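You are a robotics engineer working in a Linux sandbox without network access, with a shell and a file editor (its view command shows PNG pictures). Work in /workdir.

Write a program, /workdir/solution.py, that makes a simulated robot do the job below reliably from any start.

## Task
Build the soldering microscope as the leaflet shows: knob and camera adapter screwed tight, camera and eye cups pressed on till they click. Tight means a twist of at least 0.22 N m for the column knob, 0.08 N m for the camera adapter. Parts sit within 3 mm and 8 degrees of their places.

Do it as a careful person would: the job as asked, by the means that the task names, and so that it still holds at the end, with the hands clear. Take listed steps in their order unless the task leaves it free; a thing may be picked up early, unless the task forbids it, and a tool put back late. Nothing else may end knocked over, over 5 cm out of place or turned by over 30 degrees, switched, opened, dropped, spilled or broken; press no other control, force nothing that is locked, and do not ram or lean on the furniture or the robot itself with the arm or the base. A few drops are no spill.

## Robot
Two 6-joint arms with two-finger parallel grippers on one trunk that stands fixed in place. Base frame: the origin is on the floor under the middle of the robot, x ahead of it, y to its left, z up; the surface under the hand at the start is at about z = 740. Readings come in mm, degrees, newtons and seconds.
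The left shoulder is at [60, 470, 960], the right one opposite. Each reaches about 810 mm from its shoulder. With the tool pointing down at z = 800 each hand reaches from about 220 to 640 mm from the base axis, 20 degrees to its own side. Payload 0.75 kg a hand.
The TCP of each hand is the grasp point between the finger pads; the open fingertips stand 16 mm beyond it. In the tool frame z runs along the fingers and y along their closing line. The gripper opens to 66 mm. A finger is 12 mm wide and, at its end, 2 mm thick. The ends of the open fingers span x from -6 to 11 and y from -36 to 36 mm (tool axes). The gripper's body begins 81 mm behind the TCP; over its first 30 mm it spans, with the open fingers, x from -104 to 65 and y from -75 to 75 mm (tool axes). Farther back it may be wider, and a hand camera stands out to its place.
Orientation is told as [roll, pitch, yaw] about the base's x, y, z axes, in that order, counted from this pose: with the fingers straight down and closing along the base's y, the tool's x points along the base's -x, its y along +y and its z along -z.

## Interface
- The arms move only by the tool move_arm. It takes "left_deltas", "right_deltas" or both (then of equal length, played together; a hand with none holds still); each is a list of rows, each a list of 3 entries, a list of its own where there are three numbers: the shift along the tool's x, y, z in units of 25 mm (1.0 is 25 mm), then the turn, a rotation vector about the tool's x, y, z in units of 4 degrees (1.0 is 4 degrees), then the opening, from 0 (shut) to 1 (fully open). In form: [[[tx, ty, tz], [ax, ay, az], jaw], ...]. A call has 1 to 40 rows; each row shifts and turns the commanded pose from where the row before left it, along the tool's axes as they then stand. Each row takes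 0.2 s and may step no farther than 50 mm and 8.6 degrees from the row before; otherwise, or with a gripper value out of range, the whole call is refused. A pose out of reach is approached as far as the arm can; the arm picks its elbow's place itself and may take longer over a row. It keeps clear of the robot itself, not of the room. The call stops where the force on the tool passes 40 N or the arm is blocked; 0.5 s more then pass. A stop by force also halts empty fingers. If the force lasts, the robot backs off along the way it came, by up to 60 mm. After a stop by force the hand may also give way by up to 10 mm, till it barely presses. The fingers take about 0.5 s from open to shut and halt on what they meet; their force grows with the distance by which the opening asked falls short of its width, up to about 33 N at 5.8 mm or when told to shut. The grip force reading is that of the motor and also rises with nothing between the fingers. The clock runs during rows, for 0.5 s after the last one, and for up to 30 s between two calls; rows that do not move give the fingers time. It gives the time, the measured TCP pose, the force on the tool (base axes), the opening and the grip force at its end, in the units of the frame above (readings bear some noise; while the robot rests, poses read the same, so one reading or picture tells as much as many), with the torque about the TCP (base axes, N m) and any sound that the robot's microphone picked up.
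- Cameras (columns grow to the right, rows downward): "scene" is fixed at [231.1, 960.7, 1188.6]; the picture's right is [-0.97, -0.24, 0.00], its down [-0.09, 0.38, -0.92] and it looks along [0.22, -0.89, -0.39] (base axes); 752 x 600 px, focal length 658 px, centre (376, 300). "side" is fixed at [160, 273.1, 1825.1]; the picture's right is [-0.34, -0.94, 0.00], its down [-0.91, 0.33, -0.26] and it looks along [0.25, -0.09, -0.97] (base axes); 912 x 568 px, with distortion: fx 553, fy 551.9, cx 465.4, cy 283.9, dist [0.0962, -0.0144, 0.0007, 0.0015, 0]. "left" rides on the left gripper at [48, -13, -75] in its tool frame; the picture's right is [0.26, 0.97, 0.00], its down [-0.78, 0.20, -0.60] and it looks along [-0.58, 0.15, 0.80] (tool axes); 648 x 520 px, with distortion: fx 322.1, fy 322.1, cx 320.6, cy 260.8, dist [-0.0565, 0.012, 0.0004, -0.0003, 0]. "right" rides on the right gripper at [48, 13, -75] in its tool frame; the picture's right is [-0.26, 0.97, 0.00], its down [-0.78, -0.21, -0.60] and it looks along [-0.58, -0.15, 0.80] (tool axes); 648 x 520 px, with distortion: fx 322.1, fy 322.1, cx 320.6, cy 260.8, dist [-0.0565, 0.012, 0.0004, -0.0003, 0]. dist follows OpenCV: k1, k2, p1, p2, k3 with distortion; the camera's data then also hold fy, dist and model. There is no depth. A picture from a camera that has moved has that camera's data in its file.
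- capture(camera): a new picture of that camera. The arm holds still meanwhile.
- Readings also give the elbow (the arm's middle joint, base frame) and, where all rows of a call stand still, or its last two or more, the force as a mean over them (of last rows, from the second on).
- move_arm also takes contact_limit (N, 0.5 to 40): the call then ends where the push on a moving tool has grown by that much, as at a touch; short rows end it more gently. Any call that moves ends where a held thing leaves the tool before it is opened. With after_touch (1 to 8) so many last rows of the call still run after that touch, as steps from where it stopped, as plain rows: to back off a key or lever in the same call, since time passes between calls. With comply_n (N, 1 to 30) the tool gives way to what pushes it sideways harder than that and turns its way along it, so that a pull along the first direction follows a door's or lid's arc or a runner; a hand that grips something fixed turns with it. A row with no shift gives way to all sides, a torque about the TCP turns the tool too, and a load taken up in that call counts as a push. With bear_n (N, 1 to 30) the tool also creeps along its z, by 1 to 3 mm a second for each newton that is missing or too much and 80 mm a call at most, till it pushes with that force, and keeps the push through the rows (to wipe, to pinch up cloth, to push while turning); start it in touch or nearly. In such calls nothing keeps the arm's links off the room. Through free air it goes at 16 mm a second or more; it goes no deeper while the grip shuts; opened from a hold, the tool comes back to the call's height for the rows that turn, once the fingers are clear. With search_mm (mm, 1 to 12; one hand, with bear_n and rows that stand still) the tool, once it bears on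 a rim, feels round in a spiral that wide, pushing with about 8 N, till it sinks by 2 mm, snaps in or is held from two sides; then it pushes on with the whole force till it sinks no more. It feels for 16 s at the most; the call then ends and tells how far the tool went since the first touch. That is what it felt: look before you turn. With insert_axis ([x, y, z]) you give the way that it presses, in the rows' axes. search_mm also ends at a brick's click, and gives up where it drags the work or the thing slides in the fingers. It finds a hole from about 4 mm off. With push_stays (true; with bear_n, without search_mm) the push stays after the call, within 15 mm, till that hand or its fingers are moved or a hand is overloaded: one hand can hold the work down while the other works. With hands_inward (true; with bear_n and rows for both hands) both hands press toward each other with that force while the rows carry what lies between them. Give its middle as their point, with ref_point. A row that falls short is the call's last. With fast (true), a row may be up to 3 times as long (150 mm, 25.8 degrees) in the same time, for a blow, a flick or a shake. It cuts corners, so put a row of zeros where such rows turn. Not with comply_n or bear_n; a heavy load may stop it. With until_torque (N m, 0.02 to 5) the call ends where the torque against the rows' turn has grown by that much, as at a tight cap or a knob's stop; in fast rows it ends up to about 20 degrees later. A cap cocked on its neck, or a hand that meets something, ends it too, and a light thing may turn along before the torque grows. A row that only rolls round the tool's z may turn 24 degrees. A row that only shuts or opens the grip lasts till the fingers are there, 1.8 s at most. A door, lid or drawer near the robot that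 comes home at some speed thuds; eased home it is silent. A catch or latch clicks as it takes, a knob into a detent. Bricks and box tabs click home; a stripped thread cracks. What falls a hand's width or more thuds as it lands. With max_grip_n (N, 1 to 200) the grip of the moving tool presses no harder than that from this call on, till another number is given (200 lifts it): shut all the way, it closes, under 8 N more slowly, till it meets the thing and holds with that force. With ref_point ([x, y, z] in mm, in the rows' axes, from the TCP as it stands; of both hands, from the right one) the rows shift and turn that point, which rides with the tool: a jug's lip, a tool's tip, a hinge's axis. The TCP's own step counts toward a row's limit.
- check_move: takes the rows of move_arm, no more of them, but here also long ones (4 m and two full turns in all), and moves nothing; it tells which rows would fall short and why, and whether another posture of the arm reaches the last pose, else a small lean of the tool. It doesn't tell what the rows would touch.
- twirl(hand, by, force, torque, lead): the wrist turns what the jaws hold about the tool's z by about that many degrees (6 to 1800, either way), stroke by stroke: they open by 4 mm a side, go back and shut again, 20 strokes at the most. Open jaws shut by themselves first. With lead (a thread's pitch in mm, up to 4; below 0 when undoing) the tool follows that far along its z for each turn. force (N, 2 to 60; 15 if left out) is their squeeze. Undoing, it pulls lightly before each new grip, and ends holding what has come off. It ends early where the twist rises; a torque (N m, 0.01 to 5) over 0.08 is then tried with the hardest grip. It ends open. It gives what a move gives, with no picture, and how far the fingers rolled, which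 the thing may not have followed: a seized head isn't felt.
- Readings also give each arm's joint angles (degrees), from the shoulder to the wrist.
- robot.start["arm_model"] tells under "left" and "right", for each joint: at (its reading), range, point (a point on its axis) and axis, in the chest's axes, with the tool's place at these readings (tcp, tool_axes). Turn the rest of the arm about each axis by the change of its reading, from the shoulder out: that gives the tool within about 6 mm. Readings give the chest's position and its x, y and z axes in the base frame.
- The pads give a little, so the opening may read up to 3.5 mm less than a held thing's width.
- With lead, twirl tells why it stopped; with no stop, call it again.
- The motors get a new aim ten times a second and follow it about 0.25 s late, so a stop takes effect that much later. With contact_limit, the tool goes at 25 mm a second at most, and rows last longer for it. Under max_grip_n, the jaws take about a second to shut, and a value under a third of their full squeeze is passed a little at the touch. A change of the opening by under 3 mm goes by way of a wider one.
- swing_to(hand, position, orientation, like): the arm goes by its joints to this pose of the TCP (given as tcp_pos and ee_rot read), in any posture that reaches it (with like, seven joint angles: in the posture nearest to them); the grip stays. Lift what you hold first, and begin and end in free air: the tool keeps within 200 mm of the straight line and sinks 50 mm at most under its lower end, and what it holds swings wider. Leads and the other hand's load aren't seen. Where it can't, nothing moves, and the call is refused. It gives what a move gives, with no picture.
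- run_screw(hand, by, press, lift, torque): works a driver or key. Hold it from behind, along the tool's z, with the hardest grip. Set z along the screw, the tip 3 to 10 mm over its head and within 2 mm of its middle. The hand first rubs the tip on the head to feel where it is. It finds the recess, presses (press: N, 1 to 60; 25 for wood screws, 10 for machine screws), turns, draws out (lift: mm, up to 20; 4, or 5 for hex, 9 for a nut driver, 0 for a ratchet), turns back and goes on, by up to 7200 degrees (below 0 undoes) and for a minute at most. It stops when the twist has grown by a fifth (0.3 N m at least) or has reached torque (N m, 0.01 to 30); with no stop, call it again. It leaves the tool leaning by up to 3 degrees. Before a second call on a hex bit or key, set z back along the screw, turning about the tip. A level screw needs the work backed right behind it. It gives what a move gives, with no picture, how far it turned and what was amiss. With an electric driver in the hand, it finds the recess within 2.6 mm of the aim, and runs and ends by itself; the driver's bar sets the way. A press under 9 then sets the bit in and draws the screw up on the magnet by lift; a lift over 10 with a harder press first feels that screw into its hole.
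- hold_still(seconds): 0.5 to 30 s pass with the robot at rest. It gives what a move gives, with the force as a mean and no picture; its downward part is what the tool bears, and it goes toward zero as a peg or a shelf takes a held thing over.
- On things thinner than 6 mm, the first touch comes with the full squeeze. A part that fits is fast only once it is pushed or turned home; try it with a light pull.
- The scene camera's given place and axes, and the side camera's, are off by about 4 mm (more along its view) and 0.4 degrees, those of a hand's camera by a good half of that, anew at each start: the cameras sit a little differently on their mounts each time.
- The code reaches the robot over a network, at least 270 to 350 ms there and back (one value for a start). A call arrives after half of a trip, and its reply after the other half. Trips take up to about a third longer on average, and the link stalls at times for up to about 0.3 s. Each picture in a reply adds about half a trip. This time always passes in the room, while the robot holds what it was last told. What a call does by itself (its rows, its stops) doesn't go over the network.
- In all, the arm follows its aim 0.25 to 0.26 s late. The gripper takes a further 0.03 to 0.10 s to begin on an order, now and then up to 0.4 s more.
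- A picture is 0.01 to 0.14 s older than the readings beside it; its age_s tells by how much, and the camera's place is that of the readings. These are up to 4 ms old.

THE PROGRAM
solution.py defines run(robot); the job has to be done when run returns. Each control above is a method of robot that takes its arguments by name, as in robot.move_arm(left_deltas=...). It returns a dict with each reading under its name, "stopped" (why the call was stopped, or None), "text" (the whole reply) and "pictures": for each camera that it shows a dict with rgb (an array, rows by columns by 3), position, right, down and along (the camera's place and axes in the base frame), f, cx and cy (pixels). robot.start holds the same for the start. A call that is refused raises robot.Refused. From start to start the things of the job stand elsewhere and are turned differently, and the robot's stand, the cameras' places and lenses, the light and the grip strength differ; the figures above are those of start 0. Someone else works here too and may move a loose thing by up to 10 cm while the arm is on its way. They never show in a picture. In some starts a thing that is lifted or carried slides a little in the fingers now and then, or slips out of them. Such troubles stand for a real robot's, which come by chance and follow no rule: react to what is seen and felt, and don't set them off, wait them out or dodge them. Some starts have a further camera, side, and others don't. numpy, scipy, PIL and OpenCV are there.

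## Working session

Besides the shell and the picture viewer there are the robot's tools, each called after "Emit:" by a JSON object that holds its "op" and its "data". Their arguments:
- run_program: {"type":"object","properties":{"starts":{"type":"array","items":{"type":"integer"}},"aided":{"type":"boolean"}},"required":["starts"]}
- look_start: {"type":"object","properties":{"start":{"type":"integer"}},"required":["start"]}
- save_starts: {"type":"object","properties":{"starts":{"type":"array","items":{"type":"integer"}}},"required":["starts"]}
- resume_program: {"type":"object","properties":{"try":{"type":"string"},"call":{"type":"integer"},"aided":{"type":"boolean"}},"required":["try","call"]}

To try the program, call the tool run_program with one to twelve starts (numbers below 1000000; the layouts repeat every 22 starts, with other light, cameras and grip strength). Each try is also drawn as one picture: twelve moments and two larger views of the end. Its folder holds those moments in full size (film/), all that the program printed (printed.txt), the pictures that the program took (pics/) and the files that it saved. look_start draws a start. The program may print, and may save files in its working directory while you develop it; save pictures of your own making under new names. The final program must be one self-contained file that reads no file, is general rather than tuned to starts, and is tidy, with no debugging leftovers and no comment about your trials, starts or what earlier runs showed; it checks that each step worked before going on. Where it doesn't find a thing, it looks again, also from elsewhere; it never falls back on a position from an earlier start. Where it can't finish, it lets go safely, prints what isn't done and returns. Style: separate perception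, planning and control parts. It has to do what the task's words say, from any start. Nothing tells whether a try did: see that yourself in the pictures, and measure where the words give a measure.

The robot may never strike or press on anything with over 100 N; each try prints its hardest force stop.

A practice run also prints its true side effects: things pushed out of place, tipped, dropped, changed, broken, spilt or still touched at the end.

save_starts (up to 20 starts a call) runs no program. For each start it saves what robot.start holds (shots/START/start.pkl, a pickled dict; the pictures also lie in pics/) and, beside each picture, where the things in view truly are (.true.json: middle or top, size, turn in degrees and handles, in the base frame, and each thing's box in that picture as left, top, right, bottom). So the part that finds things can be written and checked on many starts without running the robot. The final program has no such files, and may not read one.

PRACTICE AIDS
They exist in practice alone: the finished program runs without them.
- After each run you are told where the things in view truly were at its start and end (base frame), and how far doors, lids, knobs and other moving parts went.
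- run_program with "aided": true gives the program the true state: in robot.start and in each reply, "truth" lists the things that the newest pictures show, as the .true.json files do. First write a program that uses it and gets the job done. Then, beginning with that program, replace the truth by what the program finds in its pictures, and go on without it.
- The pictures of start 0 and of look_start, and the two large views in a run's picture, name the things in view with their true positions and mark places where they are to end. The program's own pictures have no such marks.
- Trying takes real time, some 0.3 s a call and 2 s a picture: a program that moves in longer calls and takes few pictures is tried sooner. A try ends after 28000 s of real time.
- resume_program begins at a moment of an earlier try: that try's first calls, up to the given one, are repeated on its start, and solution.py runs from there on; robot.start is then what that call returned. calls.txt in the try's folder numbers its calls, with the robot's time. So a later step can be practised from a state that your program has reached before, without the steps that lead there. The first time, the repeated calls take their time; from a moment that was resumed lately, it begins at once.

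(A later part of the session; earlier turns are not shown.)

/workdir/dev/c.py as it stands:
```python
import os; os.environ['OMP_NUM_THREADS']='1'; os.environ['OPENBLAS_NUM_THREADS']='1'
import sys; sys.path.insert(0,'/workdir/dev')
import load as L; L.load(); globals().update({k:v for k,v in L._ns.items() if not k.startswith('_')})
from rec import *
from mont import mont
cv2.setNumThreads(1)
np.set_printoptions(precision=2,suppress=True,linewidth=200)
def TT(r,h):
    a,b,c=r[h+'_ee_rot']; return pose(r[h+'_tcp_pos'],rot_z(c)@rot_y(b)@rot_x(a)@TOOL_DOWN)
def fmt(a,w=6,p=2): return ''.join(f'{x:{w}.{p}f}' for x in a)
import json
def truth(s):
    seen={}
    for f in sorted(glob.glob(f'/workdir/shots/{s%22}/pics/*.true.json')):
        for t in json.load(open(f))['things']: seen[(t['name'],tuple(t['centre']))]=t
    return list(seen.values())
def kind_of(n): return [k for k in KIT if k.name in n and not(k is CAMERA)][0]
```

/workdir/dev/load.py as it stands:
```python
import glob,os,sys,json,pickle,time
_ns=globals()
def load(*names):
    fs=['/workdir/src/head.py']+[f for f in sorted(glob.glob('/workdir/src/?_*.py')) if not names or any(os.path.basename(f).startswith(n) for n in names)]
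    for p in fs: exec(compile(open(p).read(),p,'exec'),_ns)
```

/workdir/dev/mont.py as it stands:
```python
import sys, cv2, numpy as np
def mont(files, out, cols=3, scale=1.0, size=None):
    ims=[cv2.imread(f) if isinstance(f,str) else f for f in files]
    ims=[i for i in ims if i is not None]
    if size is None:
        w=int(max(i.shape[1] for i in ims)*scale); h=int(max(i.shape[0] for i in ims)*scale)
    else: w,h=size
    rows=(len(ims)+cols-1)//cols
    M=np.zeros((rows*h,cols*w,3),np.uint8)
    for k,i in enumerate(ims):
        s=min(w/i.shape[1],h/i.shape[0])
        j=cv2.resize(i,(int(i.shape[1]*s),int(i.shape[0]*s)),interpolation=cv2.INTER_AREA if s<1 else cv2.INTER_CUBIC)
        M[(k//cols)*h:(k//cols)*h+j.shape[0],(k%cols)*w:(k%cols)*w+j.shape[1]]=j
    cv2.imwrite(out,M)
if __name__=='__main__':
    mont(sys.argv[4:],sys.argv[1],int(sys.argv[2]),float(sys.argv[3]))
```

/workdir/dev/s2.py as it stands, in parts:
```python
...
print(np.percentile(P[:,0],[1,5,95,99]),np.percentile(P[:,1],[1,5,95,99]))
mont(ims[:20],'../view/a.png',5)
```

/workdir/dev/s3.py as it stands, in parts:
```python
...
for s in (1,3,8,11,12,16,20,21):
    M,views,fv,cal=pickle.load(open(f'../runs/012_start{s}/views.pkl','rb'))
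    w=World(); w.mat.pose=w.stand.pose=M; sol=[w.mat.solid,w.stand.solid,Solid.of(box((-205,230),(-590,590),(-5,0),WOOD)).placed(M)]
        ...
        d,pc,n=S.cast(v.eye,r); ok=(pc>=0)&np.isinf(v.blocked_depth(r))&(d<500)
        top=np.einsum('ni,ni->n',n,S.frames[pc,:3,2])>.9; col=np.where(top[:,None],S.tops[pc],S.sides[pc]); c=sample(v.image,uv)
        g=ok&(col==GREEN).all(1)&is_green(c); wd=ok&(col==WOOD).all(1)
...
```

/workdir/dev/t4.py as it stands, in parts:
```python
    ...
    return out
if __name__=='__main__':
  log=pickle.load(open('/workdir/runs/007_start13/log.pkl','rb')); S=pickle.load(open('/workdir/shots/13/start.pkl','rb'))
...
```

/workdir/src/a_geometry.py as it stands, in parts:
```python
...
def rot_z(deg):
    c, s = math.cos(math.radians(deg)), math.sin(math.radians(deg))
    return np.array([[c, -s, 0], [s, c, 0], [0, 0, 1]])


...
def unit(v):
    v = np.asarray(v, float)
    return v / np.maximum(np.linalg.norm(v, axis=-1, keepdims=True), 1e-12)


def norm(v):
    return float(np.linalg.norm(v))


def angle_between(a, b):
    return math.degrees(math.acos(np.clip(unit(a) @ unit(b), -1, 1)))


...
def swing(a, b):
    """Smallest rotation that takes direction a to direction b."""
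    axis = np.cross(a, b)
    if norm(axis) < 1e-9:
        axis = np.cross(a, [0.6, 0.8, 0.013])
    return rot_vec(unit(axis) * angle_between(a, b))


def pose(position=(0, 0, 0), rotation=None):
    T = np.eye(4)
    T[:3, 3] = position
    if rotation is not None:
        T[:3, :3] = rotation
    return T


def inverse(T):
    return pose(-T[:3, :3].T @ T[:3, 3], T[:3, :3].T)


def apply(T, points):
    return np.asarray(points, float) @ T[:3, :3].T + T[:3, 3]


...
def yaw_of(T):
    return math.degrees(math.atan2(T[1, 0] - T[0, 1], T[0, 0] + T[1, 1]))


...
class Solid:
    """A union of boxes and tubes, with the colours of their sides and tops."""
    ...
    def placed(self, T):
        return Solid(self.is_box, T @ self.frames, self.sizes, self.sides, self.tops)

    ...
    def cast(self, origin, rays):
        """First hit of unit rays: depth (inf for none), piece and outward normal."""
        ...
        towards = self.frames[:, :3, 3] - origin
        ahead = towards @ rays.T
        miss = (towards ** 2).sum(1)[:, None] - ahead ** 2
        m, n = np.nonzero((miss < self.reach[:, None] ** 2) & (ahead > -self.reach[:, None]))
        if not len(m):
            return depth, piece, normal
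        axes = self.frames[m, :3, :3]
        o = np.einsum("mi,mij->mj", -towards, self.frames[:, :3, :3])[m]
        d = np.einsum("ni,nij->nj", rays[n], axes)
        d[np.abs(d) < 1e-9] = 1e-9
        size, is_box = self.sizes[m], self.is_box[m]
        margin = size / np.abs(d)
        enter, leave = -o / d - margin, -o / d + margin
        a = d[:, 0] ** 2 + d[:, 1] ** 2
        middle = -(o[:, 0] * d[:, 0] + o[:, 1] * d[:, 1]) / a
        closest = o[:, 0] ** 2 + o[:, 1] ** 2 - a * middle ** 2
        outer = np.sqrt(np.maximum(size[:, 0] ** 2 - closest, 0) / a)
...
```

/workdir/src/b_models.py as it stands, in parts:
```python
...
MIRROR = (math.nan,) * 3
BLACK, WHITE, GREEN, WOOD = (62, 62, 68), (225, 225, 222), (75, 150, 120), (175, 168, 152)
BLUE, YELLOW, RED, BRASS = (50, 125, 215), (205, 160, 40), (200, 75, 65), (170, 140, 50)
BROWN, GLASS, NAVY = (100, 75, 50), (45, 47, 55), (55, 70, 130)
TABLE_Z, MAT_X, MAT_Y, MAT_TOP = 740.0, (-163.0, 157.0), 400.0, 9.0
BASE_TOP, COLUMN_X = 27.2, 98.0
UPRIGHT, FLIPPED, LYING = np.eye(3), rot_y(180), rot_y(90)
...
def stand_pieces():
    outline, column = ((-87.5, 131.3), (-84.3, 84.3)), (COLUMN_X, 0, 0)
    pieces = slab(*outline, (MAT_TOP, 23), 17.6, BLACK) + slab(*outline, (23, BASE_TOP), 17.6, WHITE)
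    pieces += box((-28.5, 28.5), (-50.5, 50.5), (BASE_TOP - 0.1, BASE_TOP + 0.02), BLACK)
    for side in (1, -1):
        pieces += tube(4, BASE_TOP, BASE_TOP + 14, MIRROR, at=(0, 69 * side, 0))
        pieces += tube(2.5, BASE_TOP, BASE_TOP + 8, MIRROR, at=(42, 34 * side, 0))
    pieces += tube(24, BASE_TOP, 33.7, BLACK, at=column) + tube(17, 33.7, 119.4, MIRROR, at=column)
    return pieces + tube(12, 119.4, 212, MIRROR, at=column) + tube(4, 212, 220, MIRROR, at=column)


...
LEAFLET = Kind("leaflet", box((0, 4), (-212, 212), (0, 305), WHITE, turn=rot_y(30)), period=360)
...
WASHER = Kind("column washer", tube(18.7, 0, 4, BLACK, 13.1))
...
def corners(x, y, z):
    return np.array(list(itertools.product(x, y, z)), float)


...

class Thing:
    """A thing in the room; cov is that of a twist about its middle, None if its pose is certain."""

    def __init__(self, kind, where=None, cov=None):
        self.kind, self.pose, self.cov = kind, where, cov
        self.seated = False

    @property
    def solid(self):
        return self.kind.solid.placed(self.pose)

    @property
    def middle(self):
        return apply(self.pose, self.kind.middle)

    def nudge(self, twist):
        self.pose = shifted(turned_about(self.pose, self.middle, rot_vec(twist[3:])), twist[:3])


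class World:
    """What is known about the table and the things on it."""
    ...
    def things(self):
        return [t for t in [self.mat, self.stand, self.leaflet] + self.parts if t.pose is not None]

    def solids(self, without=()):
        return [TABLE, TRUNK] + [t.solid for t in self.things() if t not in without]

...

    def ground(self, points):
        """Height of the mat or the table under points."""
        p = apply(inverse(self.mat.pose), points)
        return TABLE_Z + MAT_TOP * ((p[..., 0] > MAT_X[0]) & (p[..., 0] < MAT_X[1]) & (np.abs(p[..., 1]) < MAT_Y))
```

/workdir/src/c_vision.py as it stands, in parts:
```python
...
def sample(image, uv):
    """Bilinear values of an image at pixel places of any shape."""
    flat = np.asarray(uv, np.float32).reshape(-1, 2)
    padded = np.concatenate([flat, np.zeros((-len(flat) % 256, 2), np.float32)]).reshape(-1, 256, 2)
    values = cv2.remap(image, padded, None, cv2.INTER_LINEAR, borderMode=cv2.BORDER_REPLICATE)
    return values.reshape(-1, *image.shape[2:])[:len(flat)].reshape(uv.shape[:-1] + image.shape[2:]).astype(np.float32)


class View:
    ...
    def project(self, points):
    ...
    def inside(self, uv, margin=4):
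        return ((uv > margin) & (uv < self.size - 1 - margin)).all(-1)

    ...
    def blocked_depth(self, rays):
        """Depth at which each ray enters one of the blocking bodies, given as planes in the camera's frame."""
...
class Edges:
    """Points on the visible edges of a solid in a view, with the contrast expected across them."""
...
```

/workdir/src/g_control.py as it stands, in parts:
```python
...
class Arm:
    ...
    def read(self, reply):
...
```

```bash
cd /workdir; python - <<'E'
p='src/b_models.py'; s=open(p).read()
s=s.replace("(225, 225, 222), (75, 150, 120), (175, 168, 152)","(228, 228, 228), (79, 150, 127), (175, 169, 156)")
s=s.replace("""BASE_TOP, COLUMN_X = 27.2, 98.0""","""BENCH_X, BENCH_Y, BASE_X, BASE_Y = (-208.0, 590.0), 595.0, (-87.5, 131.3), 84.3
BASE_TOP, COLUMN_X, WASHER_PROPS = 27.2, 98.0, 7.0""")
s=s.replace("outline, column = ((-87.5, 131.3), (-84.3, 84.3)), (COLUMN_X, 0, 0)","outline, column = (BASE_X, (-BASE_Y, BASE_Y)), (COLUMN_X, 0, 0)")
a=s.index("    def ground(self, points):")
s=s[:a].rstrip()+"\n"
s=s.replace('''class Thing:
''','''def ground_height(x, y):
    """Height of the bench, the mat or the stand's base at places in the mat's frame."""
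    on_mat = (x > MAT_X[0]) & (x < MAT_X[1]) & (np.abs(y) < MAT_Y)
    return np.where((x > BASE_X[0]) & (x < BASE_X[1]) & (np.abs(y) < BASE_Y), BASE_TOP, MAT_TOP * on_mat)


class Thing:
''')
open(p,'w').write(s)
E
cat >> src/d_detect.py <<'E'


GROUND, DARK, PALE, BLUISH, YELLOWISH, REDDISH, PURPLISH, ODD = PAINTS = range(8)
PAINT_OF = {GREEN: GROUND, WOOD: GROUND, BROWN: GROUND, BLACK: DARK, GLASS: DARK, NAVY: DARK, WHITE: PALE,
            BLUE: BLUISH, YELLOW: YELLOWISH, BRASS: YELLOWISH, RED: REDDISH}
# Mean and deviation of the logarithms of brightness, of red over green and of red over blue.
SHADES = ((GROUND, (4.76, -0.59, -0.44), (0.24, 0.06, 0.05)), (GROUND, (5.10, 0.03, 0.11), (0.22, 0.03, 0.022)),
          (DARK, (3.98, -0.03, -0.09), (0.25, 0.06, 0.06)), (DARK, (3.40, -0.28, -0.20), (0.40, 0.22, 0.18)),
          (PALE, (5.48, 0.00, 0.00), (0.15, 0.03, 0.025)), (PALE, (4.90, -0.08, -0.04), (0.28, 0.08, 0.06)),
          (BLUISH, (4.50, -0.69, -1.19), (0.40, 0.12, 0.16)), (YELLOWISH, (4.40, 0.05, 0.85), (0.50, 0.25, 0.25)),
          (REDDISH, (4.40, 0.85, 0.95), (0.40, 0.20, 0.20)), (PURPLISH, (4.20, 0.35, -0.40), (0.45, 0.15, 0.15)),
          (ODD, (4.40, -0.20, -0.10), (1.00, 1.00, 1.00)))


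def paint_shares(colours):
    """For each colour, the probability of each paint."""
    r, g, b = np.moveaxis(np.log(colours + 8, dtype=np.float32), -1, 0)
    features, shares = ((r + g + b) / 3, r - g, r - b), np.zeros(r.shape + (len(PAINTS),), np.float32)
    for paint, means, deviations in SHADES:
        distance = sum(((feature - mean) / deviation) ** 2 for feature, mean, deviation in zip(features, means, deviations))
        shares[..., paint] += np.exp(-0.5 * np.minimum(distance, 60)) / math.prod(deviations)
    return shares / shares.sum(-1, keepdims=True)


def paints_hit(solid, piece, normal):
    """The paint that rays met on a solid; mirrors count as pale."""
    on_top = np.einsum("ni,ni->n", normal, solid.frames[piece, :3, 2]) > 0.9
    tops, sides = (np.array([PAINT_OF.get(tuple(colour), PALE) for colour in colours]) for colours in (solid.tops, solid.sides))
    return np.where(on_top, tops[piece], sides[piece])


class Evidence:
    """What each place of a view says for or against a yet unknown thing of each paint being there."""

    def __init__(self, view, world, without=()):
        self.view, self.focal, self.half = view, view.focal[0] / 2, (view.size * 0.135).astype(int) * 2
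        x, y = np.meshgrid(*(np.arange(-half, half) + 0.5 for half in self.half))
        rays = unit(np.stack([x, y, np.full(x.shape, self.focal)], -1)) @ view.pose[:3, :3].T
        uv = view.project(view.eye + 100 * rays)
        colours = sample(cv2.blur(view.image, (2, 2)), uv)
        self.rays = unit(rays[::2, ::2] + rays[1::2, 1::2]).astype(np.float32)
        flat, shape = self.rays.reshape(-1, 3), self.rays.shape[:2]
        blocked = np.isfinite(view.blocked_depth(flat)).reshape(shape) | ~view.inside(uv[::2, ::2], 1)
        self.depth = np.where(cv2.dilate(blocked.astype(np.uint8), np.ones((3, 3))), 0, np.inf).astype(np.float32)
        x, y, _ = np.moveaxis(apply(inverse(world.mat.pose), view.eye + self.rays * (
            (TABLE_Z - view.eye[2]) / np.minimum(self.rays[..., 2:], -1e-3))), -1, 0)
        on_bench = (x > BENCH_X[0]) & (x < BENCH_X[1]) & (np.abs(y) < BENCH_Y) & (self.depth > 0)
        self.known = np.repeat(~on_bench[..., None], len(PAINTS), -1)
        self.known[..., GROUND], self.known[..., ODD] = True, False
        for thing in world.things():
            if thing is not world.mat and thing not in without:
                self.explain(thing.solid, thing is world.leaflet)
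        for solid in world.clutter:
            self.explain(solid, True)
        bare = on_bench & np.isinf(self.depth)
        expected = np.where((ground_height(x, y) > 0)[bare, None], GREEN, WOOD)
        gain = np.median(colours[::2, ::2][bare] / expected, 0) if bare.sum() > 300 else view.gain
        self.shares = (paint_shares(colours / gain) * 100).astype(np.uint8)
        self.votes = None

    def explain(self, solid, patterned=False):
        """Takes in that a solid is there: it hides what lies behind it, and its paints say nothing new."""
        centre = solid.frames[:, :3, 3].mean(0)
        radius = (np.linalg.norm(solid.frames[:, :3, 3] - centre, axis=1) + solid.reach).max()
        towards = centre - self.view.eye
        near = (self.rays @ towards) > math.sqrt(max(towards @ towards - radius ** 2, 0))
        if not near.any():
            return
        depth, piece, normal = solid.cast(self.view.eye, self.rays[near].astype(float))
        self.depth[near] = np.minimum(self.depth[near], depth * (self.rays[near] @ self.view.pose[:3, 2]))
        shown = np.zeros(self.known.shape, np.uint8)
        shown[near] = (patterned | (paints_hit(solid, piece, normal)[:, None] == np.array(PAINTS))) & (piece >= 0)[:, None]
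        self.known[..., :ODD] |= cv2.dilate(shown, np.ones((3, 3)))[..., :ODD] > 0
        self.votes = None

    def cells(self, points):
        """For each point, the cell of the votes that it falls in; the last cell is that of hidden points."""
        if self.votes is None:
            known = self.known.repeat(2, 0).repeat(2, 1).reshape(-1, len(PAINTS))
            shares = self.shares.reshape(-1, len(PAINTS)).astype(np.float32)
            against = shares * np.where(known, np.float32(1.25), np.float32(0.35))
            votes = shares * ~known - (against.sum(1, keepdims=True) - against)
            self.votes = np.r_[votes, np.zeros((1, len(PAINTS)))].astype(np.int8)
        p = (points - self.view.eye.astype(np.float32)) @ self.view.pose[:3, :3].astype(np.float32)
        scale = np.float32(self.focal) / np.maximum(p[..., 2], 1)
        column, row = (np.clip(p[..., k] * scale + np.float32(half), 0, 2 * half - 1).astype(np.int32)
                       for k, half in enumerate(self.half))
        return np.where((p[..., 2] < self.depth[row >> 1, column >> 1]) & (p[..., 2] > 20), row * 2 * self.half[0] + column, -1)

    def weight(self, points):
        """How much the view counts at some places: it goes with the pixels that a thing there covers."""
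        return np.minimum((self.focal * 2 / np.linalg.norm(points - self.view.eye, axis=-1)) ** 2, 2.0)


class Looks:
    """How a kind looks from all round: for each direction, visible points, their paints and the area they fill."""

    made = {}
    turns = np.arange(100) * 2.39996
    heights = np.linspace(0.99, -0.99, 100)
    DIRECTIONS = np.c_[np.sqrt(1 - heights ** 2) * np.cos(turns), np.sqrt(1 - heights ** 2) * np.sin(turns), heights]

    def __init__(self, kind, count=90):
        points, paints, areas = [], [], []
        skin = kind.skin - kind.middle
        cloud = np.c_[np.arange(600) / 600, np.arange(600) * 0.618034 % 1]
        for direction in self.DIRECTIONS:
            axes = swing(UP, direction)[:, :2]
            low, size = (skin @ axes).min(0), np.ptp(skin @ axes, axis=0)
            eye = kind.middle + direction * 8 * kind.radius
            rays = unit(kind.middle + (low + cloud * size) @ axes.T - eye)
            depth, piece, normal = kind.solid.cast(eye, rays)
            hits = np.nonzero(piece >= 0)[0]
            chosen = hits[np.linspace(0, len(hits) - 1, count).astype(int)]
            points.append(eye + rays[chosen] * depth[chosen, None] - kind.middle)
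            paints.append(paints_hit(kind.solid, piece[chosen], normal[chosen]))
            areas.append(size.prod() * len(hits) / len(cloud))
        self.points, self.paints, self.areas = np.array(points, np.float32), np.array(paints), np.array(areas)
        self.feet = skin[::math.ceil(len(skin) / 350)]

    @classmethod
    def of(cls, kind):
        if kind not in cls.made:
            cls.made[kind] = cls(kind)
        return cls.made[kind]

    def facing(self, directions):
        return (directions @ self.DIRECTIONS.T).argmax(-1)


def turns_about(axis, degrees):
    """Rotation matrices about one axis by many angles."""
    cross, angles = np.cross(np.eye(3), axis), np.radians(degrees)[:, None, None]
    return np.eye(3) + np.sin(angles) * cross + (1 - np.cos(angles)) * (cross @ cross)


class Guess:
    """A kind in one of its rests at a place on the bench; a state is x, y, yaw and the tilt off the mat's edge."""

    def __init__(self, kind, rest, lift, state, score):
        self.kind, self.rest, self.lift, self.state, self.score = kind, rest, lift, np.array(state, float), score
        self.turns_matter = not (kind.is_round and abs(rest[2, 2]) > 0.99)
        self.refined, self.age, self.share = False, -1, 0.0

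    def placements(self, states):
        """Middles and axes, in the mat's frame, of the thing set down in some states."""
        x, y = self.state[:2]
        beyond = (MAT_X[0] - x, x - MAT_X[1], -MAT_Y - y, y - MAT_Y)
        edge = ((0, -1, 0), (0, 1, 0), (1, 0, 0), (-1, 0, 0))[int(np.argmax(beyond))]
        tilts = np.clip(states[:, 3], 0, 32) * (-8 < max(beyond) < self.kind.radius + 5)
        axes = turns_about(edge, tilts) @ turns_about(UP, states[:, 2]) @ self.rest
        feet = Looks.of(self.kind).feet @ axes.transpose(0, 2, 1)
        floor = ground_height(feet[..., 0] * 0.97 + states[:, :1], feet[..., 1] * 0.97 + states[:, 1:2])
        return np.c_[states[:, :2], (floor - feet[..., 2]).max(1) + self.lift], axes

    def pose_in(self, mat):
        middles, axes = self.placements(self.state[None])
        return mat @ pose(middles[0] - axes[0] @ self.kind.middle, axes[0])

    def rate(self, states, evidence, mat):
        """The area that the thing explains in each state, summed over the views, and the most that it could."""
        looks = Looks.of(self.kind)
        middles, axes = self.placements(states)
        middles, axes = apply(mat, middles), mat[:3, :3] @ axes
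        turned, places = axes.transpose(0, 2, 1).astype(np.float32), middles[:, None].astype(np.float32)
        total, most = np.zeros(len(states)), np.zeros(len(states))
        for sight in evidence:
            facing = looks.facing(np.einsum("ni,nij->nj", unit(sight.view.eye - middles), axes))
            cells = sight.cells(looks.points[facing] @ turned + places)
            weight = looks.areas[facing] * sight.weight(middles.mean(0))
            total += weight * sight.votes[cells, looks.paints[facing]].mean(1) / 100
            most += weight * (cells >= 0).mean(1)
        return total, most

    def refine(self, evidence, mat, wander, first, rounds=7):
        """Searches round the state, at first among `first` states spread by `wander`."""
        random = np.random.default_rng(1)
        wander = np.array(wander, float) * [1, 1, self.turns_matter, 1]
        states = self.state + random.uniform(-1, 1, (first, 4)) * wander
        steps = np.minimum(wander * 0.6, [25, 25, 12, 8])
        for round_ in range(rounds):
            scores, most = self.rate(states, evidence, mat)
            order = np.argsort(-scores)
            best = states[order[:max(2, 10 - 2 * round_)]]
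            states = np.r_[best, best[np.arange(48) % len(best)] + random.normal(size=(48, 4)) * steps * 0.72 ** round_]
        self.state, self.score, self.share, self.refined = best[0], scores[order[0]], scores[order[0]] / (most[order[0]] + 1), True


class Finder:
    """Finds things on the bench in a set of views: the guess that explains most is taken first."""

    CELL, LEVELS, LEAST_SHARE = 5.0, 17, 0.12

    def __init__(self, views, world, without=()):
        self.world, self.mat = world, world.mat.pose
        self.evidence = [Evidence(view, world, without) for view in views]
        self.xs, self.ys = np.arange(BENCH_X[0] - 70, 420, self.CELL), np.arange(-BENCH_Y - 70, BENCH_Y + 70, self.CELL)

    def near(self, place, radius):
        """The views that show something round a place of the bench from close enough."""
        ring = apply(self.mat, np.array([(*place, ground_height(*place) + 15)]) + radius * corners((-1, 0, 1), (-1, 0, 1), (0,)))
        shown = [(sight.weight(ring[4]), sight) for sight in self.evidence if (sight.cells(ring.astype(np.float32)) >= 0).any()]
        shown.sort(key=lambda entry: -entry[0])
        return [sight for weight, sight in shown[:12] if weight > 0.15 * shown[0][0]]

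    def volume(self, levels, columns=None):
        """Summed votes for each paint in the cells over the bench: (x, y, level, paint)."""
        x, y = np.meshgrid(self.xs, self.ys, indexing="ij")
        columns = np.ones(x.shape, bool) if columns is None else columns
        floor = np.stack([x, y, ground_height(x, y)], -1)[columns]
        points = apply(self.mat, floor[:, None] + np.outer(np.arange(levels) + 0.5, UP * self.CELL)).astype(np.float32)
        summed = np.zeros(points.shape[:2] + (len(PAINTS),), np.float32)
        for sight in self.evidence:
            shown = np.nonzero((sight.cells(points[:, [0, -1]]) >= 0).any(1))[0]
            cells = sight.cells(points[shown])
            summed[shown] += sight.votes[cells] * (sight.weight(points[shown, 0]) / 100).astype(np.float32)[:, None, None]
        votes = np.full(x.shape + summed.shape[1:], -2, np.float16)
        votes[columns] = summed
        return votes

    def accept(self, solid, patterned=False):
        for sight in self.evidence:
            sight.explain(solid, patterned)

    def find_leaflet(self):
        guess = Guess(LEAFLET, UPRIGHT, 0.0, (380, 0, 0, 0), 0.0)
        guess.refine(self.evidence, self.mat, (130, 420, 45, 0), 900, 11)
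        if guess.share > self.LEAST_SHARE:
            self.world.leaflet.pose = guess.pose_in(self.mat)
            self.accept(self.world.leaflet.solid, True)

    def find_cloths(self):
        """Wide yellow or purple patches become clutter."""
        coloured = (self.volume(3)[:, :, 2, [YELLOWISH, PURPLISH]].max(-1) > 0.1).astype(np.uint8)
        patches = cv2.morphologyEx(cv2.morphologyEx(coloured, cv2.MORPH_CLOSE, np.ones((3, 3))), cv2.MORPH_OPEN, np.ones((3, 3)))
        count, labels, stats, _ = cv2.connectedComponentsWithStats(patches)
        for label in range(1, count):
            if stats[label, cv2.CC_STAT_AREA] * self.CELL ** 2 > 5000:
                rows, columns = np.nonzero(labels == label)
                strips = [(rows[rows // 4 == strip], columns[rows // 4 == strip]) for strip in np.unique(rows // 4)]
                cloth = Solid.of(sum((box((self.xs[r.min()] - 4, self.xs[r.max()] + 4), (self.ys[c.min()] - 4, self.ys[c.max()] + 4),
                                          (0, 32), YELLOW) for r, c in strips), [])).placed(self.mat)
                self.world.clutter.append(cloth)
                self.accept(cloth, True)

    def first_guesses(self, kinds):
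        """Places where each kind, in each of its rests, roughly agrees with the votes over the bench."""
        x, y = np.meshgrid(self.xs, self.ys, indexing="ij")
        filled = (self.volume(3)[..., DARK:PURPLISH].max((2, 3)) > 0.1).astype(np.uint8)
        votes = self.volume(self.LEVELS, cv2.dilate(filled, np.ones((7, 7))) > 0)
        seeds = (cv2.dilate(filled, np.ones((7, 7))) > 0) & (x > BENCH_X[0]) & (x < 350) & (np.abs(y) < BENCH_Y)
        strides = np.array(votes.strides) // votes.itemsize
        origins, guesses = np.argwhere(seeds) @ strides[:2], []
        for kind in kinds:
            looks = Looks.of(kind)
            for rest, lift in itertools.product(kind.rests, (0.0, WASHER_PROPS)[:1 + (kind is WASHER)]):
                facing = looks.facing(np.array([(0, 0, 1), (0.6, 0, 0.8), (-0.3, 0.52, 0.8), (-0.3, -0.52, 0.8)]) @ rest)
                points, paints = looks.points[facing, ::6].reshape(-1, 3) @ rest.T, looks.paints[facing, ::6].ravel()
                points[:, 2] += lift - (looks.feet @ rest[2]).min() - self.CELL / 2
                scores = np.full(x.shape, -1e9, np.float32)
                for yaw in range(0, 360 if Guess(kind, rest, lift, (), 0).turns_matter else 1, 20):
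                    cells = np.rint(points @ rot_z(yaw).T / self.CELL).astype(int)
                    cells[:, 2] = np.clip(cells[:, 2], 0, self.LEVELS - 1)
                    found = votes.take(origins[:, None] + cells @ strides[:3] + paints, mode="clip")
                    scores[seeds] = np.maximum(scores[seeds], np.maximum(found, -1.5).mean(1, dtype=np.float32))
                peaks = (scores > 0.0) & (scores >= cv2.dilate(scores, np.ones((7, 7))))
                guesses += [Guess(kind, rest, lift, (x[i, j], y[i, j], 0, 6), (1.5 * scores[i, j] + 0.5) * looks.areas[facing].mean())
                            for i, j in np.argwhere(peaks)]
        return guesses

    def find(self, things):
        """Gives a pose to as many of the things as can be found; returns those."""
        missing, found = list(things), []
        guesses = self.first_guesses(dict.fromkeys(thing.kind for thing in things))
        while guesses and missing:
            guess = max(guesses, key=lambda g: g.score)
            if guess.age < len(found):
                sights, guess.age = self.near(guess.state[:2], 0.6 * guess.kind.radius), len(found)
                if guess.refined:
                    guess.refine(sights, self.mat, (0, 0, 0, 0), 1, 1)
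                else:
                    guess.refine(sights, self.mat, (8, 8, 180, 16), 160 if guess.turns_matter else 40)
                if guess.share < self.LEAST_SHARE:
                    guesses.remove(guess)
                continue
            thing = next(thing for thing in missing if thing.kind is guess.kind)
            thing.pose, thing.guess = guess.pose_in(self.mat), guess
            missing.remove(thing)
            found.append(thing)
            self.accept(thing.solid)
            kinds, taken = {thing.kind for thing in missing}, thing.solid
            guesses = [g for g in guesses if g.kind in kinds and g is not guess]
            if guesses:
                places = apply(self.mat, [(*g.state[:2], 0) for g in guesses])
                gaps = np.linalg.norm(places[:, None, :2] - apply(thing.pose, thing.kind.skin)[:, :2], axis=2).min(1)
                guesses = [g for g, gap in zip(guesses, gaps) if gap > 6]
        return found
E
cat > dev/s4.py <<'E'
from c import *
import time,resource
def report(w,s,extra=lambda t:''):
    T=truth(s); bad=0
    for t in w.parts:
        if t.pose is None: print('  MISSING',t.kind.name); continue
        c=[x for x in T if kind_of(x['name']) is t.kind]; g=t.guess
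        rest=[i for i,r in enumerate(t.kind.rests) if r is g.rest][0]; tilt=angle_between(t.pose[:3,:3]@g.rest[2],UP)
        d=min([norm(np.array(x['centre'])-t.middle) for x in c],default=-1)
        if d>4 or d<0 or g.share<.3 or '-v' in sys.argv: print(f'  {t.kind.name:15s} rest {rest} tilt {tilt:3.0f} d {d:5.1f} share {g.share:.2f} score {g.score:6.0f}',t.middle.round(),extra(t))
def draw(w,views,n=12):
    ims=[]
    for v in views:
        im=v.image[...,::-1].copy()
        for t in w.things()[2:]:
            if v.inside(v.project(apply(t.pose,t.kind.skin))).any():
                e=Edges(v,t.solid,w.solids([t]),2,900)
                for u in e.uv: cv2.circle(im,(int(u[0]*4),int(u[1]*4)),2,(255,0,255),-1,shift=2)
        ims.append(im)
    return ims
if __name__=='__main__':
  for s in map(int,[a for a in sys.argv[1:] if a.isdigit()]):
    M,views,fv,cal=pickle.load(open(f'../runs/012_start{s}/views.pkl','rb'))
    w=World(); w.mat.pose=w.stand.pose=M; t0=time.time()
    F=Finder(views,w); t1=time.time(); F.find_leaflet(); F.find_cloths(); t2=time.time(); F.find(w.parts); t3=time.time()
    print(s,'time',round(t1-t0,1),round(t2-t1,1),round(t3-t2,1),'leaflet',apply(inverse(M),w.leaflet.pose[:3,3]).round(),round(yaw_of(w.leaflet.pose)),'cloths',len(w.clutter),'MB',resource.getrusage(0).ru_maxrss//1024)
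    report(w,s)
    if '-d' in sys.argv: mont(draw(w,[views[i] for i in (3,6,9,12,17,18,20,21,22,24,25,26)]),'../view/a.png',4,.75)
E
cd dev; python s4.py 11 -v -d
```

```text
11 time 5.6 3.3 26.0 leaflet [266. 126.   2.] 6 cloths 2 MB 210
  stage plate     rest 0 tilt   0 d   2.7 share 0.91 score  30520 [333. 197. 754.] 
  stage clip      rest 0 tilt   0 d   1.7 share 0.55 score   2599 [302. -16. 758.] 
  stage clip      rest 0 tilt   4 d   1.5 share 0.72 score   2322 [394. 318. 748.] 
  spot lamp       rest 2 tilt   0 d   4.2 share 0.62 score   5726 [ 656. -107.  753.] 
  spot lamp       rest 0 tilt   0 d   2.2 share 0.26 score   2298 [ 302. -297.  782.] 
  ring light      rest 0 tilt   0 d   2.5 share 0.85 score  43779 [583.  81. 761.] 
  guard lens      rest 0 tilt   0 d   2.3 share 0.57 score   7132 [ 449. -430.  759.] 
  spacer sleeve   rest 0 tilt   0 d   1.8 share 0.74 score   3313 [ 308. -500.  760.] 
  focus arm       rest 0 tilt   8 d   1.8 share 0.66 score  26403 [493. 286. 772.] 
  column washer   rest 0 tilt   0 d   1.7 share 0.71 score   2816 [ 321. -371.  758.] 
  column knob     rest 0 tilt  20 d   3.3 share 0.90 score   5994 [ 426. -518.  757.] 
  zoom body       rest 2 tilt   0 d   2.8 share 0.83 score  20414 [ 687. -308.  769.] 
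  prism head      rest 0 tilt   0 d   3.0 share 0.71 score  36769 [ 562. -407.  781.] 
  camera adapter  rest 1 tilt   0 d   6.4 share 0.31 score   1639 [ 633. -496.  756.] 
  camera          rest 0 tilt   2 d  -1.0 share 0.63 score   7082 [ 634. -199.  757.] 
  eyepiece        rest 0 tilt   0 d   2.0 share 0.28 score   3635 [487.  29. 774.] 
  eyepiece        rest 0 tilt   0 d   1.6 share 0.18 score   2038 [ 401. -293.  774.] 
  eye cup         rest 0 tilt   0 d  -1.0 share 0.78 score   4275 [ 462. -353.  755.] 
  eye cup         rest 0 tilt   0 d  -1.0 share 0.73 score   3768 [ 269. -159.  747.] 
```

```bash
cd /workdir/dev; cat > s5.py <<'E'
from c import *
s=int(sys.argv[1]); M,views,fv,cal=pickle.load(open(f'../runs/012_start{s}/views.pkl','rb'))
pal=np.array([(0,90,0),(0,0,0),(255,255,255),(255,0,0),(0,255,255),(0,0,255),(255,0,160),(255,255,0)],np.float32)
w=World(); w.mat.pose=w.stand.pose=M
ims=[]
for i in map(int,sys.argv[2:]):
    v=views[i]; e=Evidence(v,w); ims+=[v.image[...,::-1].copy(),cv2.resize((e.shares/100.@pal).astype(np.uint8),None,fx=2,fy=2,interpolation=0)[20:-20,24:-24]]
mont(ims,'../view/a.png',4,.75)
E
python s5.py 11 2 3 16 19 20 24
```

```text
(no output)
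```

View /workdir/view/a.png

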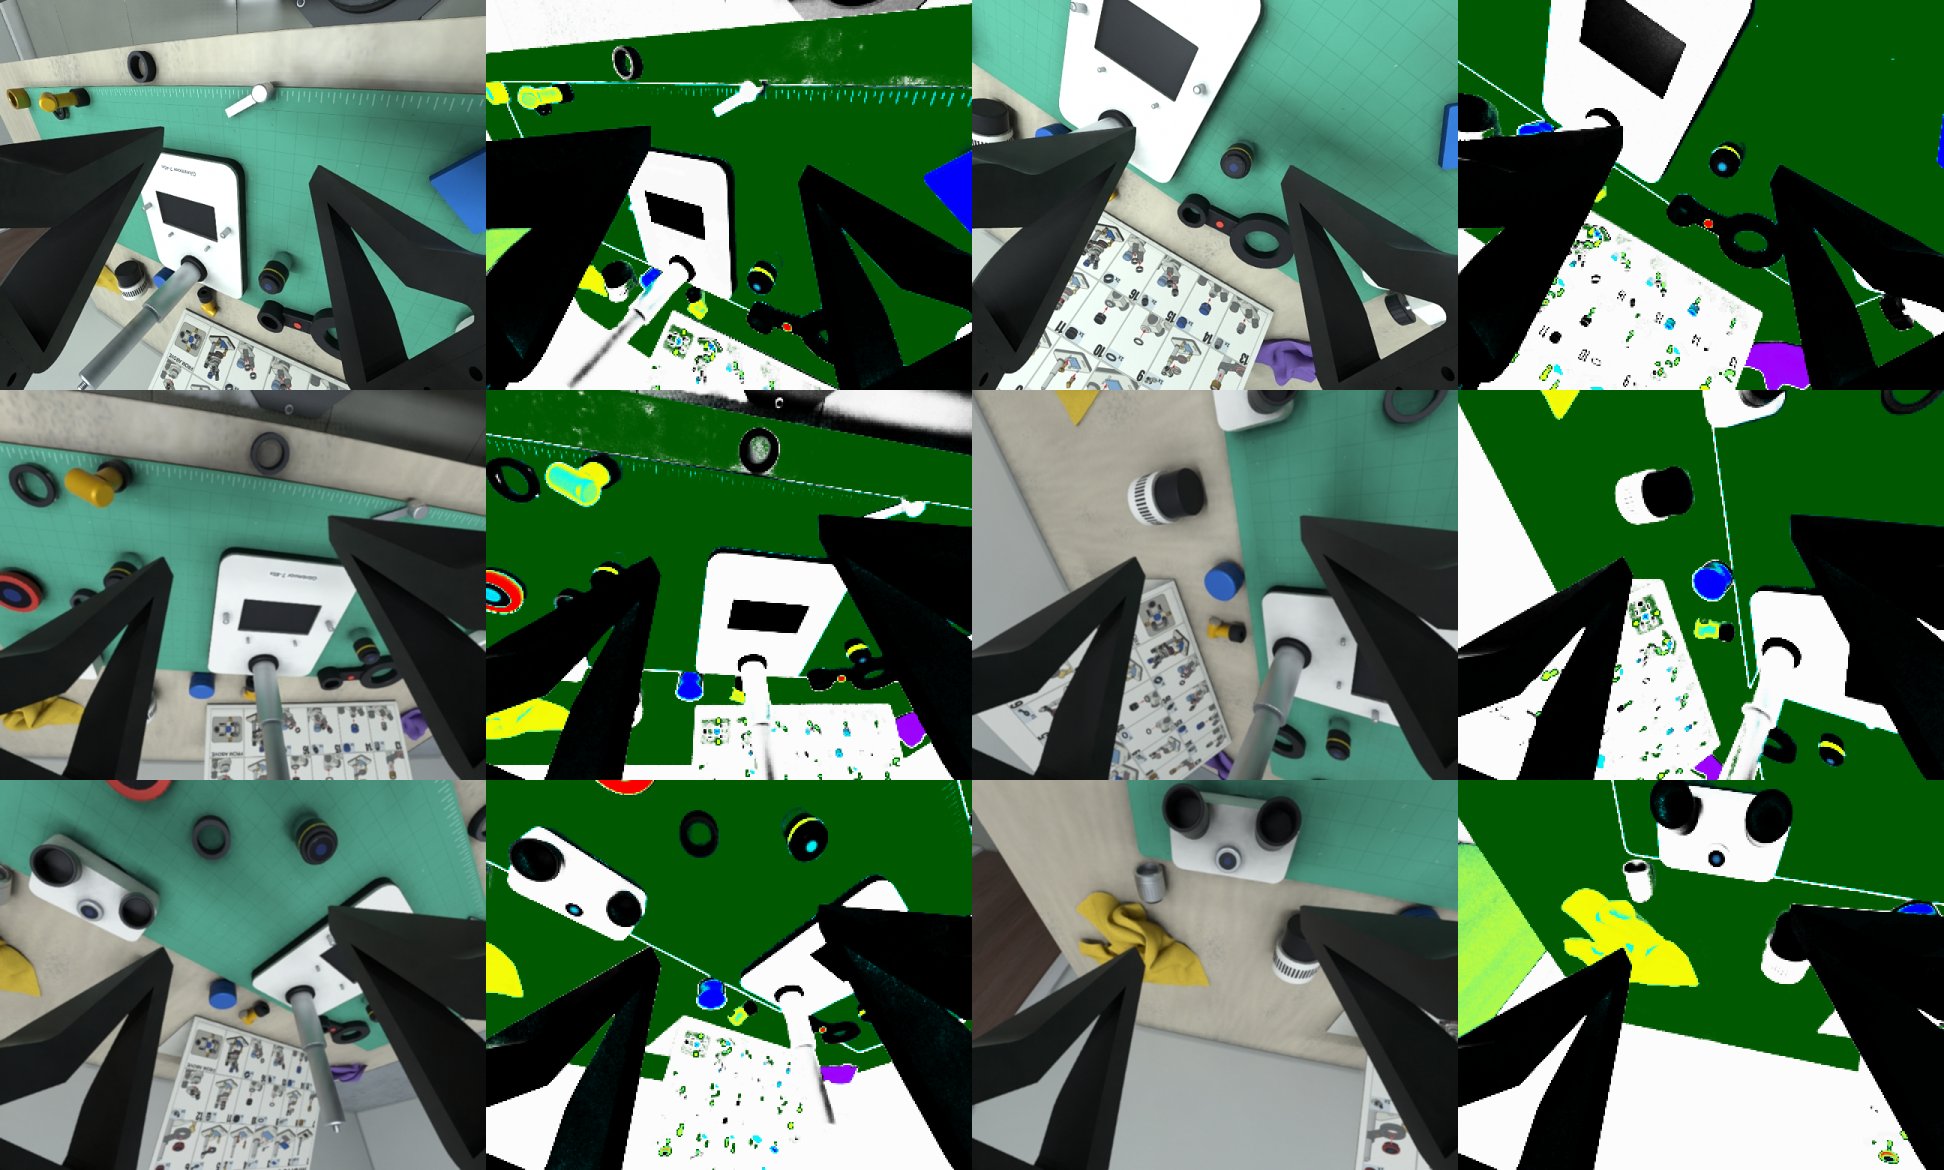

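```bash
cd /workdir; python - <<'E'
p='src/d_detect.py'; s=open(p).read()
s=s.replace("""          (BLUISH, (4.50, -0.69, -1.19), (0.40, 0.12, 0.16)), (YELLOWISH, (4.40, 0.05, 0.85), (0.50, 0.25, 0.25)),
          (REDDISH, (4.40, 0.85, 0.95), (0.40, 0.20, 0.20)), (PURPLISH, (4.20, 0.35, -0.40), (0.45, 0.15, 0.15)),
          (ODD, (4.40, -0.20, -0.10), (1.00, 1.00, 1.00)))""","""          (BLUISH, (4.40, -0.65, -1.20), (0.45, 0.16, 0.20)), (YELLOWISH, (4.30, 0.00, 0.85), (0.50, 0.25, 0.25)),
          (YELLOWISH, (4.60, 0.27, 1.50), (0.45, 0.14, 0.35)), (REDDISH, (4.40, 0.85, 0.95), (0.40, 0.22, 0.22)),
          (PURPLISH, (4.20, 0.35, -0.40), (0.45, 0.15, 0.15)), (ODD, (4.40, -0.20, -0.10), (1.20, 1.50, 1.50)))""")
s=s.replace('''mirrors count as pale."""''','''that of mirrors is odd."""''').replace("PAINT_OF.get(tuple(colour), PALE)","PAINT_OF.get(tuple(colour), ODD)")
s=s.replace("""        shown[near] = (patterned | (paints_hit(solid, piece, normal)[:, None] == np.array(PAINTS))) & (piece >= 0)[:, None]
""","""        paints = paints_hit(solid, piece, normal)[:, None]
        shown[near] = (patterned | (paints == ODD) | (paints == np.array(PAINTS))) & (piece >= 0)[:, None]
""")
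s=s.replace("""            self.votes = np.r_[votes,""","""            votes[:, ODD] = np.maximum(votes[:, PALE], 0.45 * votes[:, DARK])
            self.votes = np.r_[votes,""")
open(p,'w').write(s)
E
cd dev; python -m cProfile -o /tmp/p.prof s4.py 11; python -c "
import pstats; pstats.Stats('/tmp/p.prof').sort_stats('tottime').print_stats(12)" | tail -16 | cut -c1-130
```

```text
11 time 5.9 3.7 28.8 leaflet [266. 127.   2.] 5 cloths 2 MB 212
  column knob     rest 1 tilt  27 d   6.5 share 0.87 score   5961 [ 424. -518.  763.] 
  camera adapter  rest 1 tilt   0 d   7.6 share 0.42 score   2278 [ 633. -495.  756.] 
  camera          rest 0 tilt   2 d  -1.0 share 0.72 score   8091 [ 634. -199.  757.] 
  eye cup         rest 0 tilt   0 d  -1.0 share 0.81 score   4412 [ 462. -353.  755.] 
  eye cup         rest 0 tilt   0 d  -1.0 share 0.74 score   3806 [ 269. -159.  747.] 

   ncalls  tottime  percall  cumtime  percall filename:lineno(function)
    10643    7.960    0.001   13.634    0.001 /workdir/src/d_detect.py:112(cells)
    68421    4.512    0.000    4.512    0.000 {method 'reduce' of 'numpy.ufunc' objects}
      698    3.298    0.005   12.856    0.018 /workdir/src/d_detect.py:197(rate)
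        1    2.648    2.648    9.935    9.935 /workdir/src/d_detect.py:283(first_guesses)
     2032    2.222    0.001    3.427    0.002 /workdir/src/a_geometry.py:175(cast)
       28    2.053    0.073    2.929    0.105 /workdir/src/c_vision.py:63(blocked_depth)
    58166    1.061    0.000    1.061    0.000 {method 'astype' of 'numpy.ndarray' objects}
      366    0.993    0.003    0.993    0.003 {method 'take' of 'numpy.ndarray' objects}
      644    0.938    0.001    2.376    0.004 /workdir/src/d_detect.py:96(explain)
    31929    0.893    0.000    1.894    0.000 /workdir/src/d_detect.py:123(<genexpr>)
    14889    0.673    0.000    0.673    0.000 {built-in method numpy.array}
```

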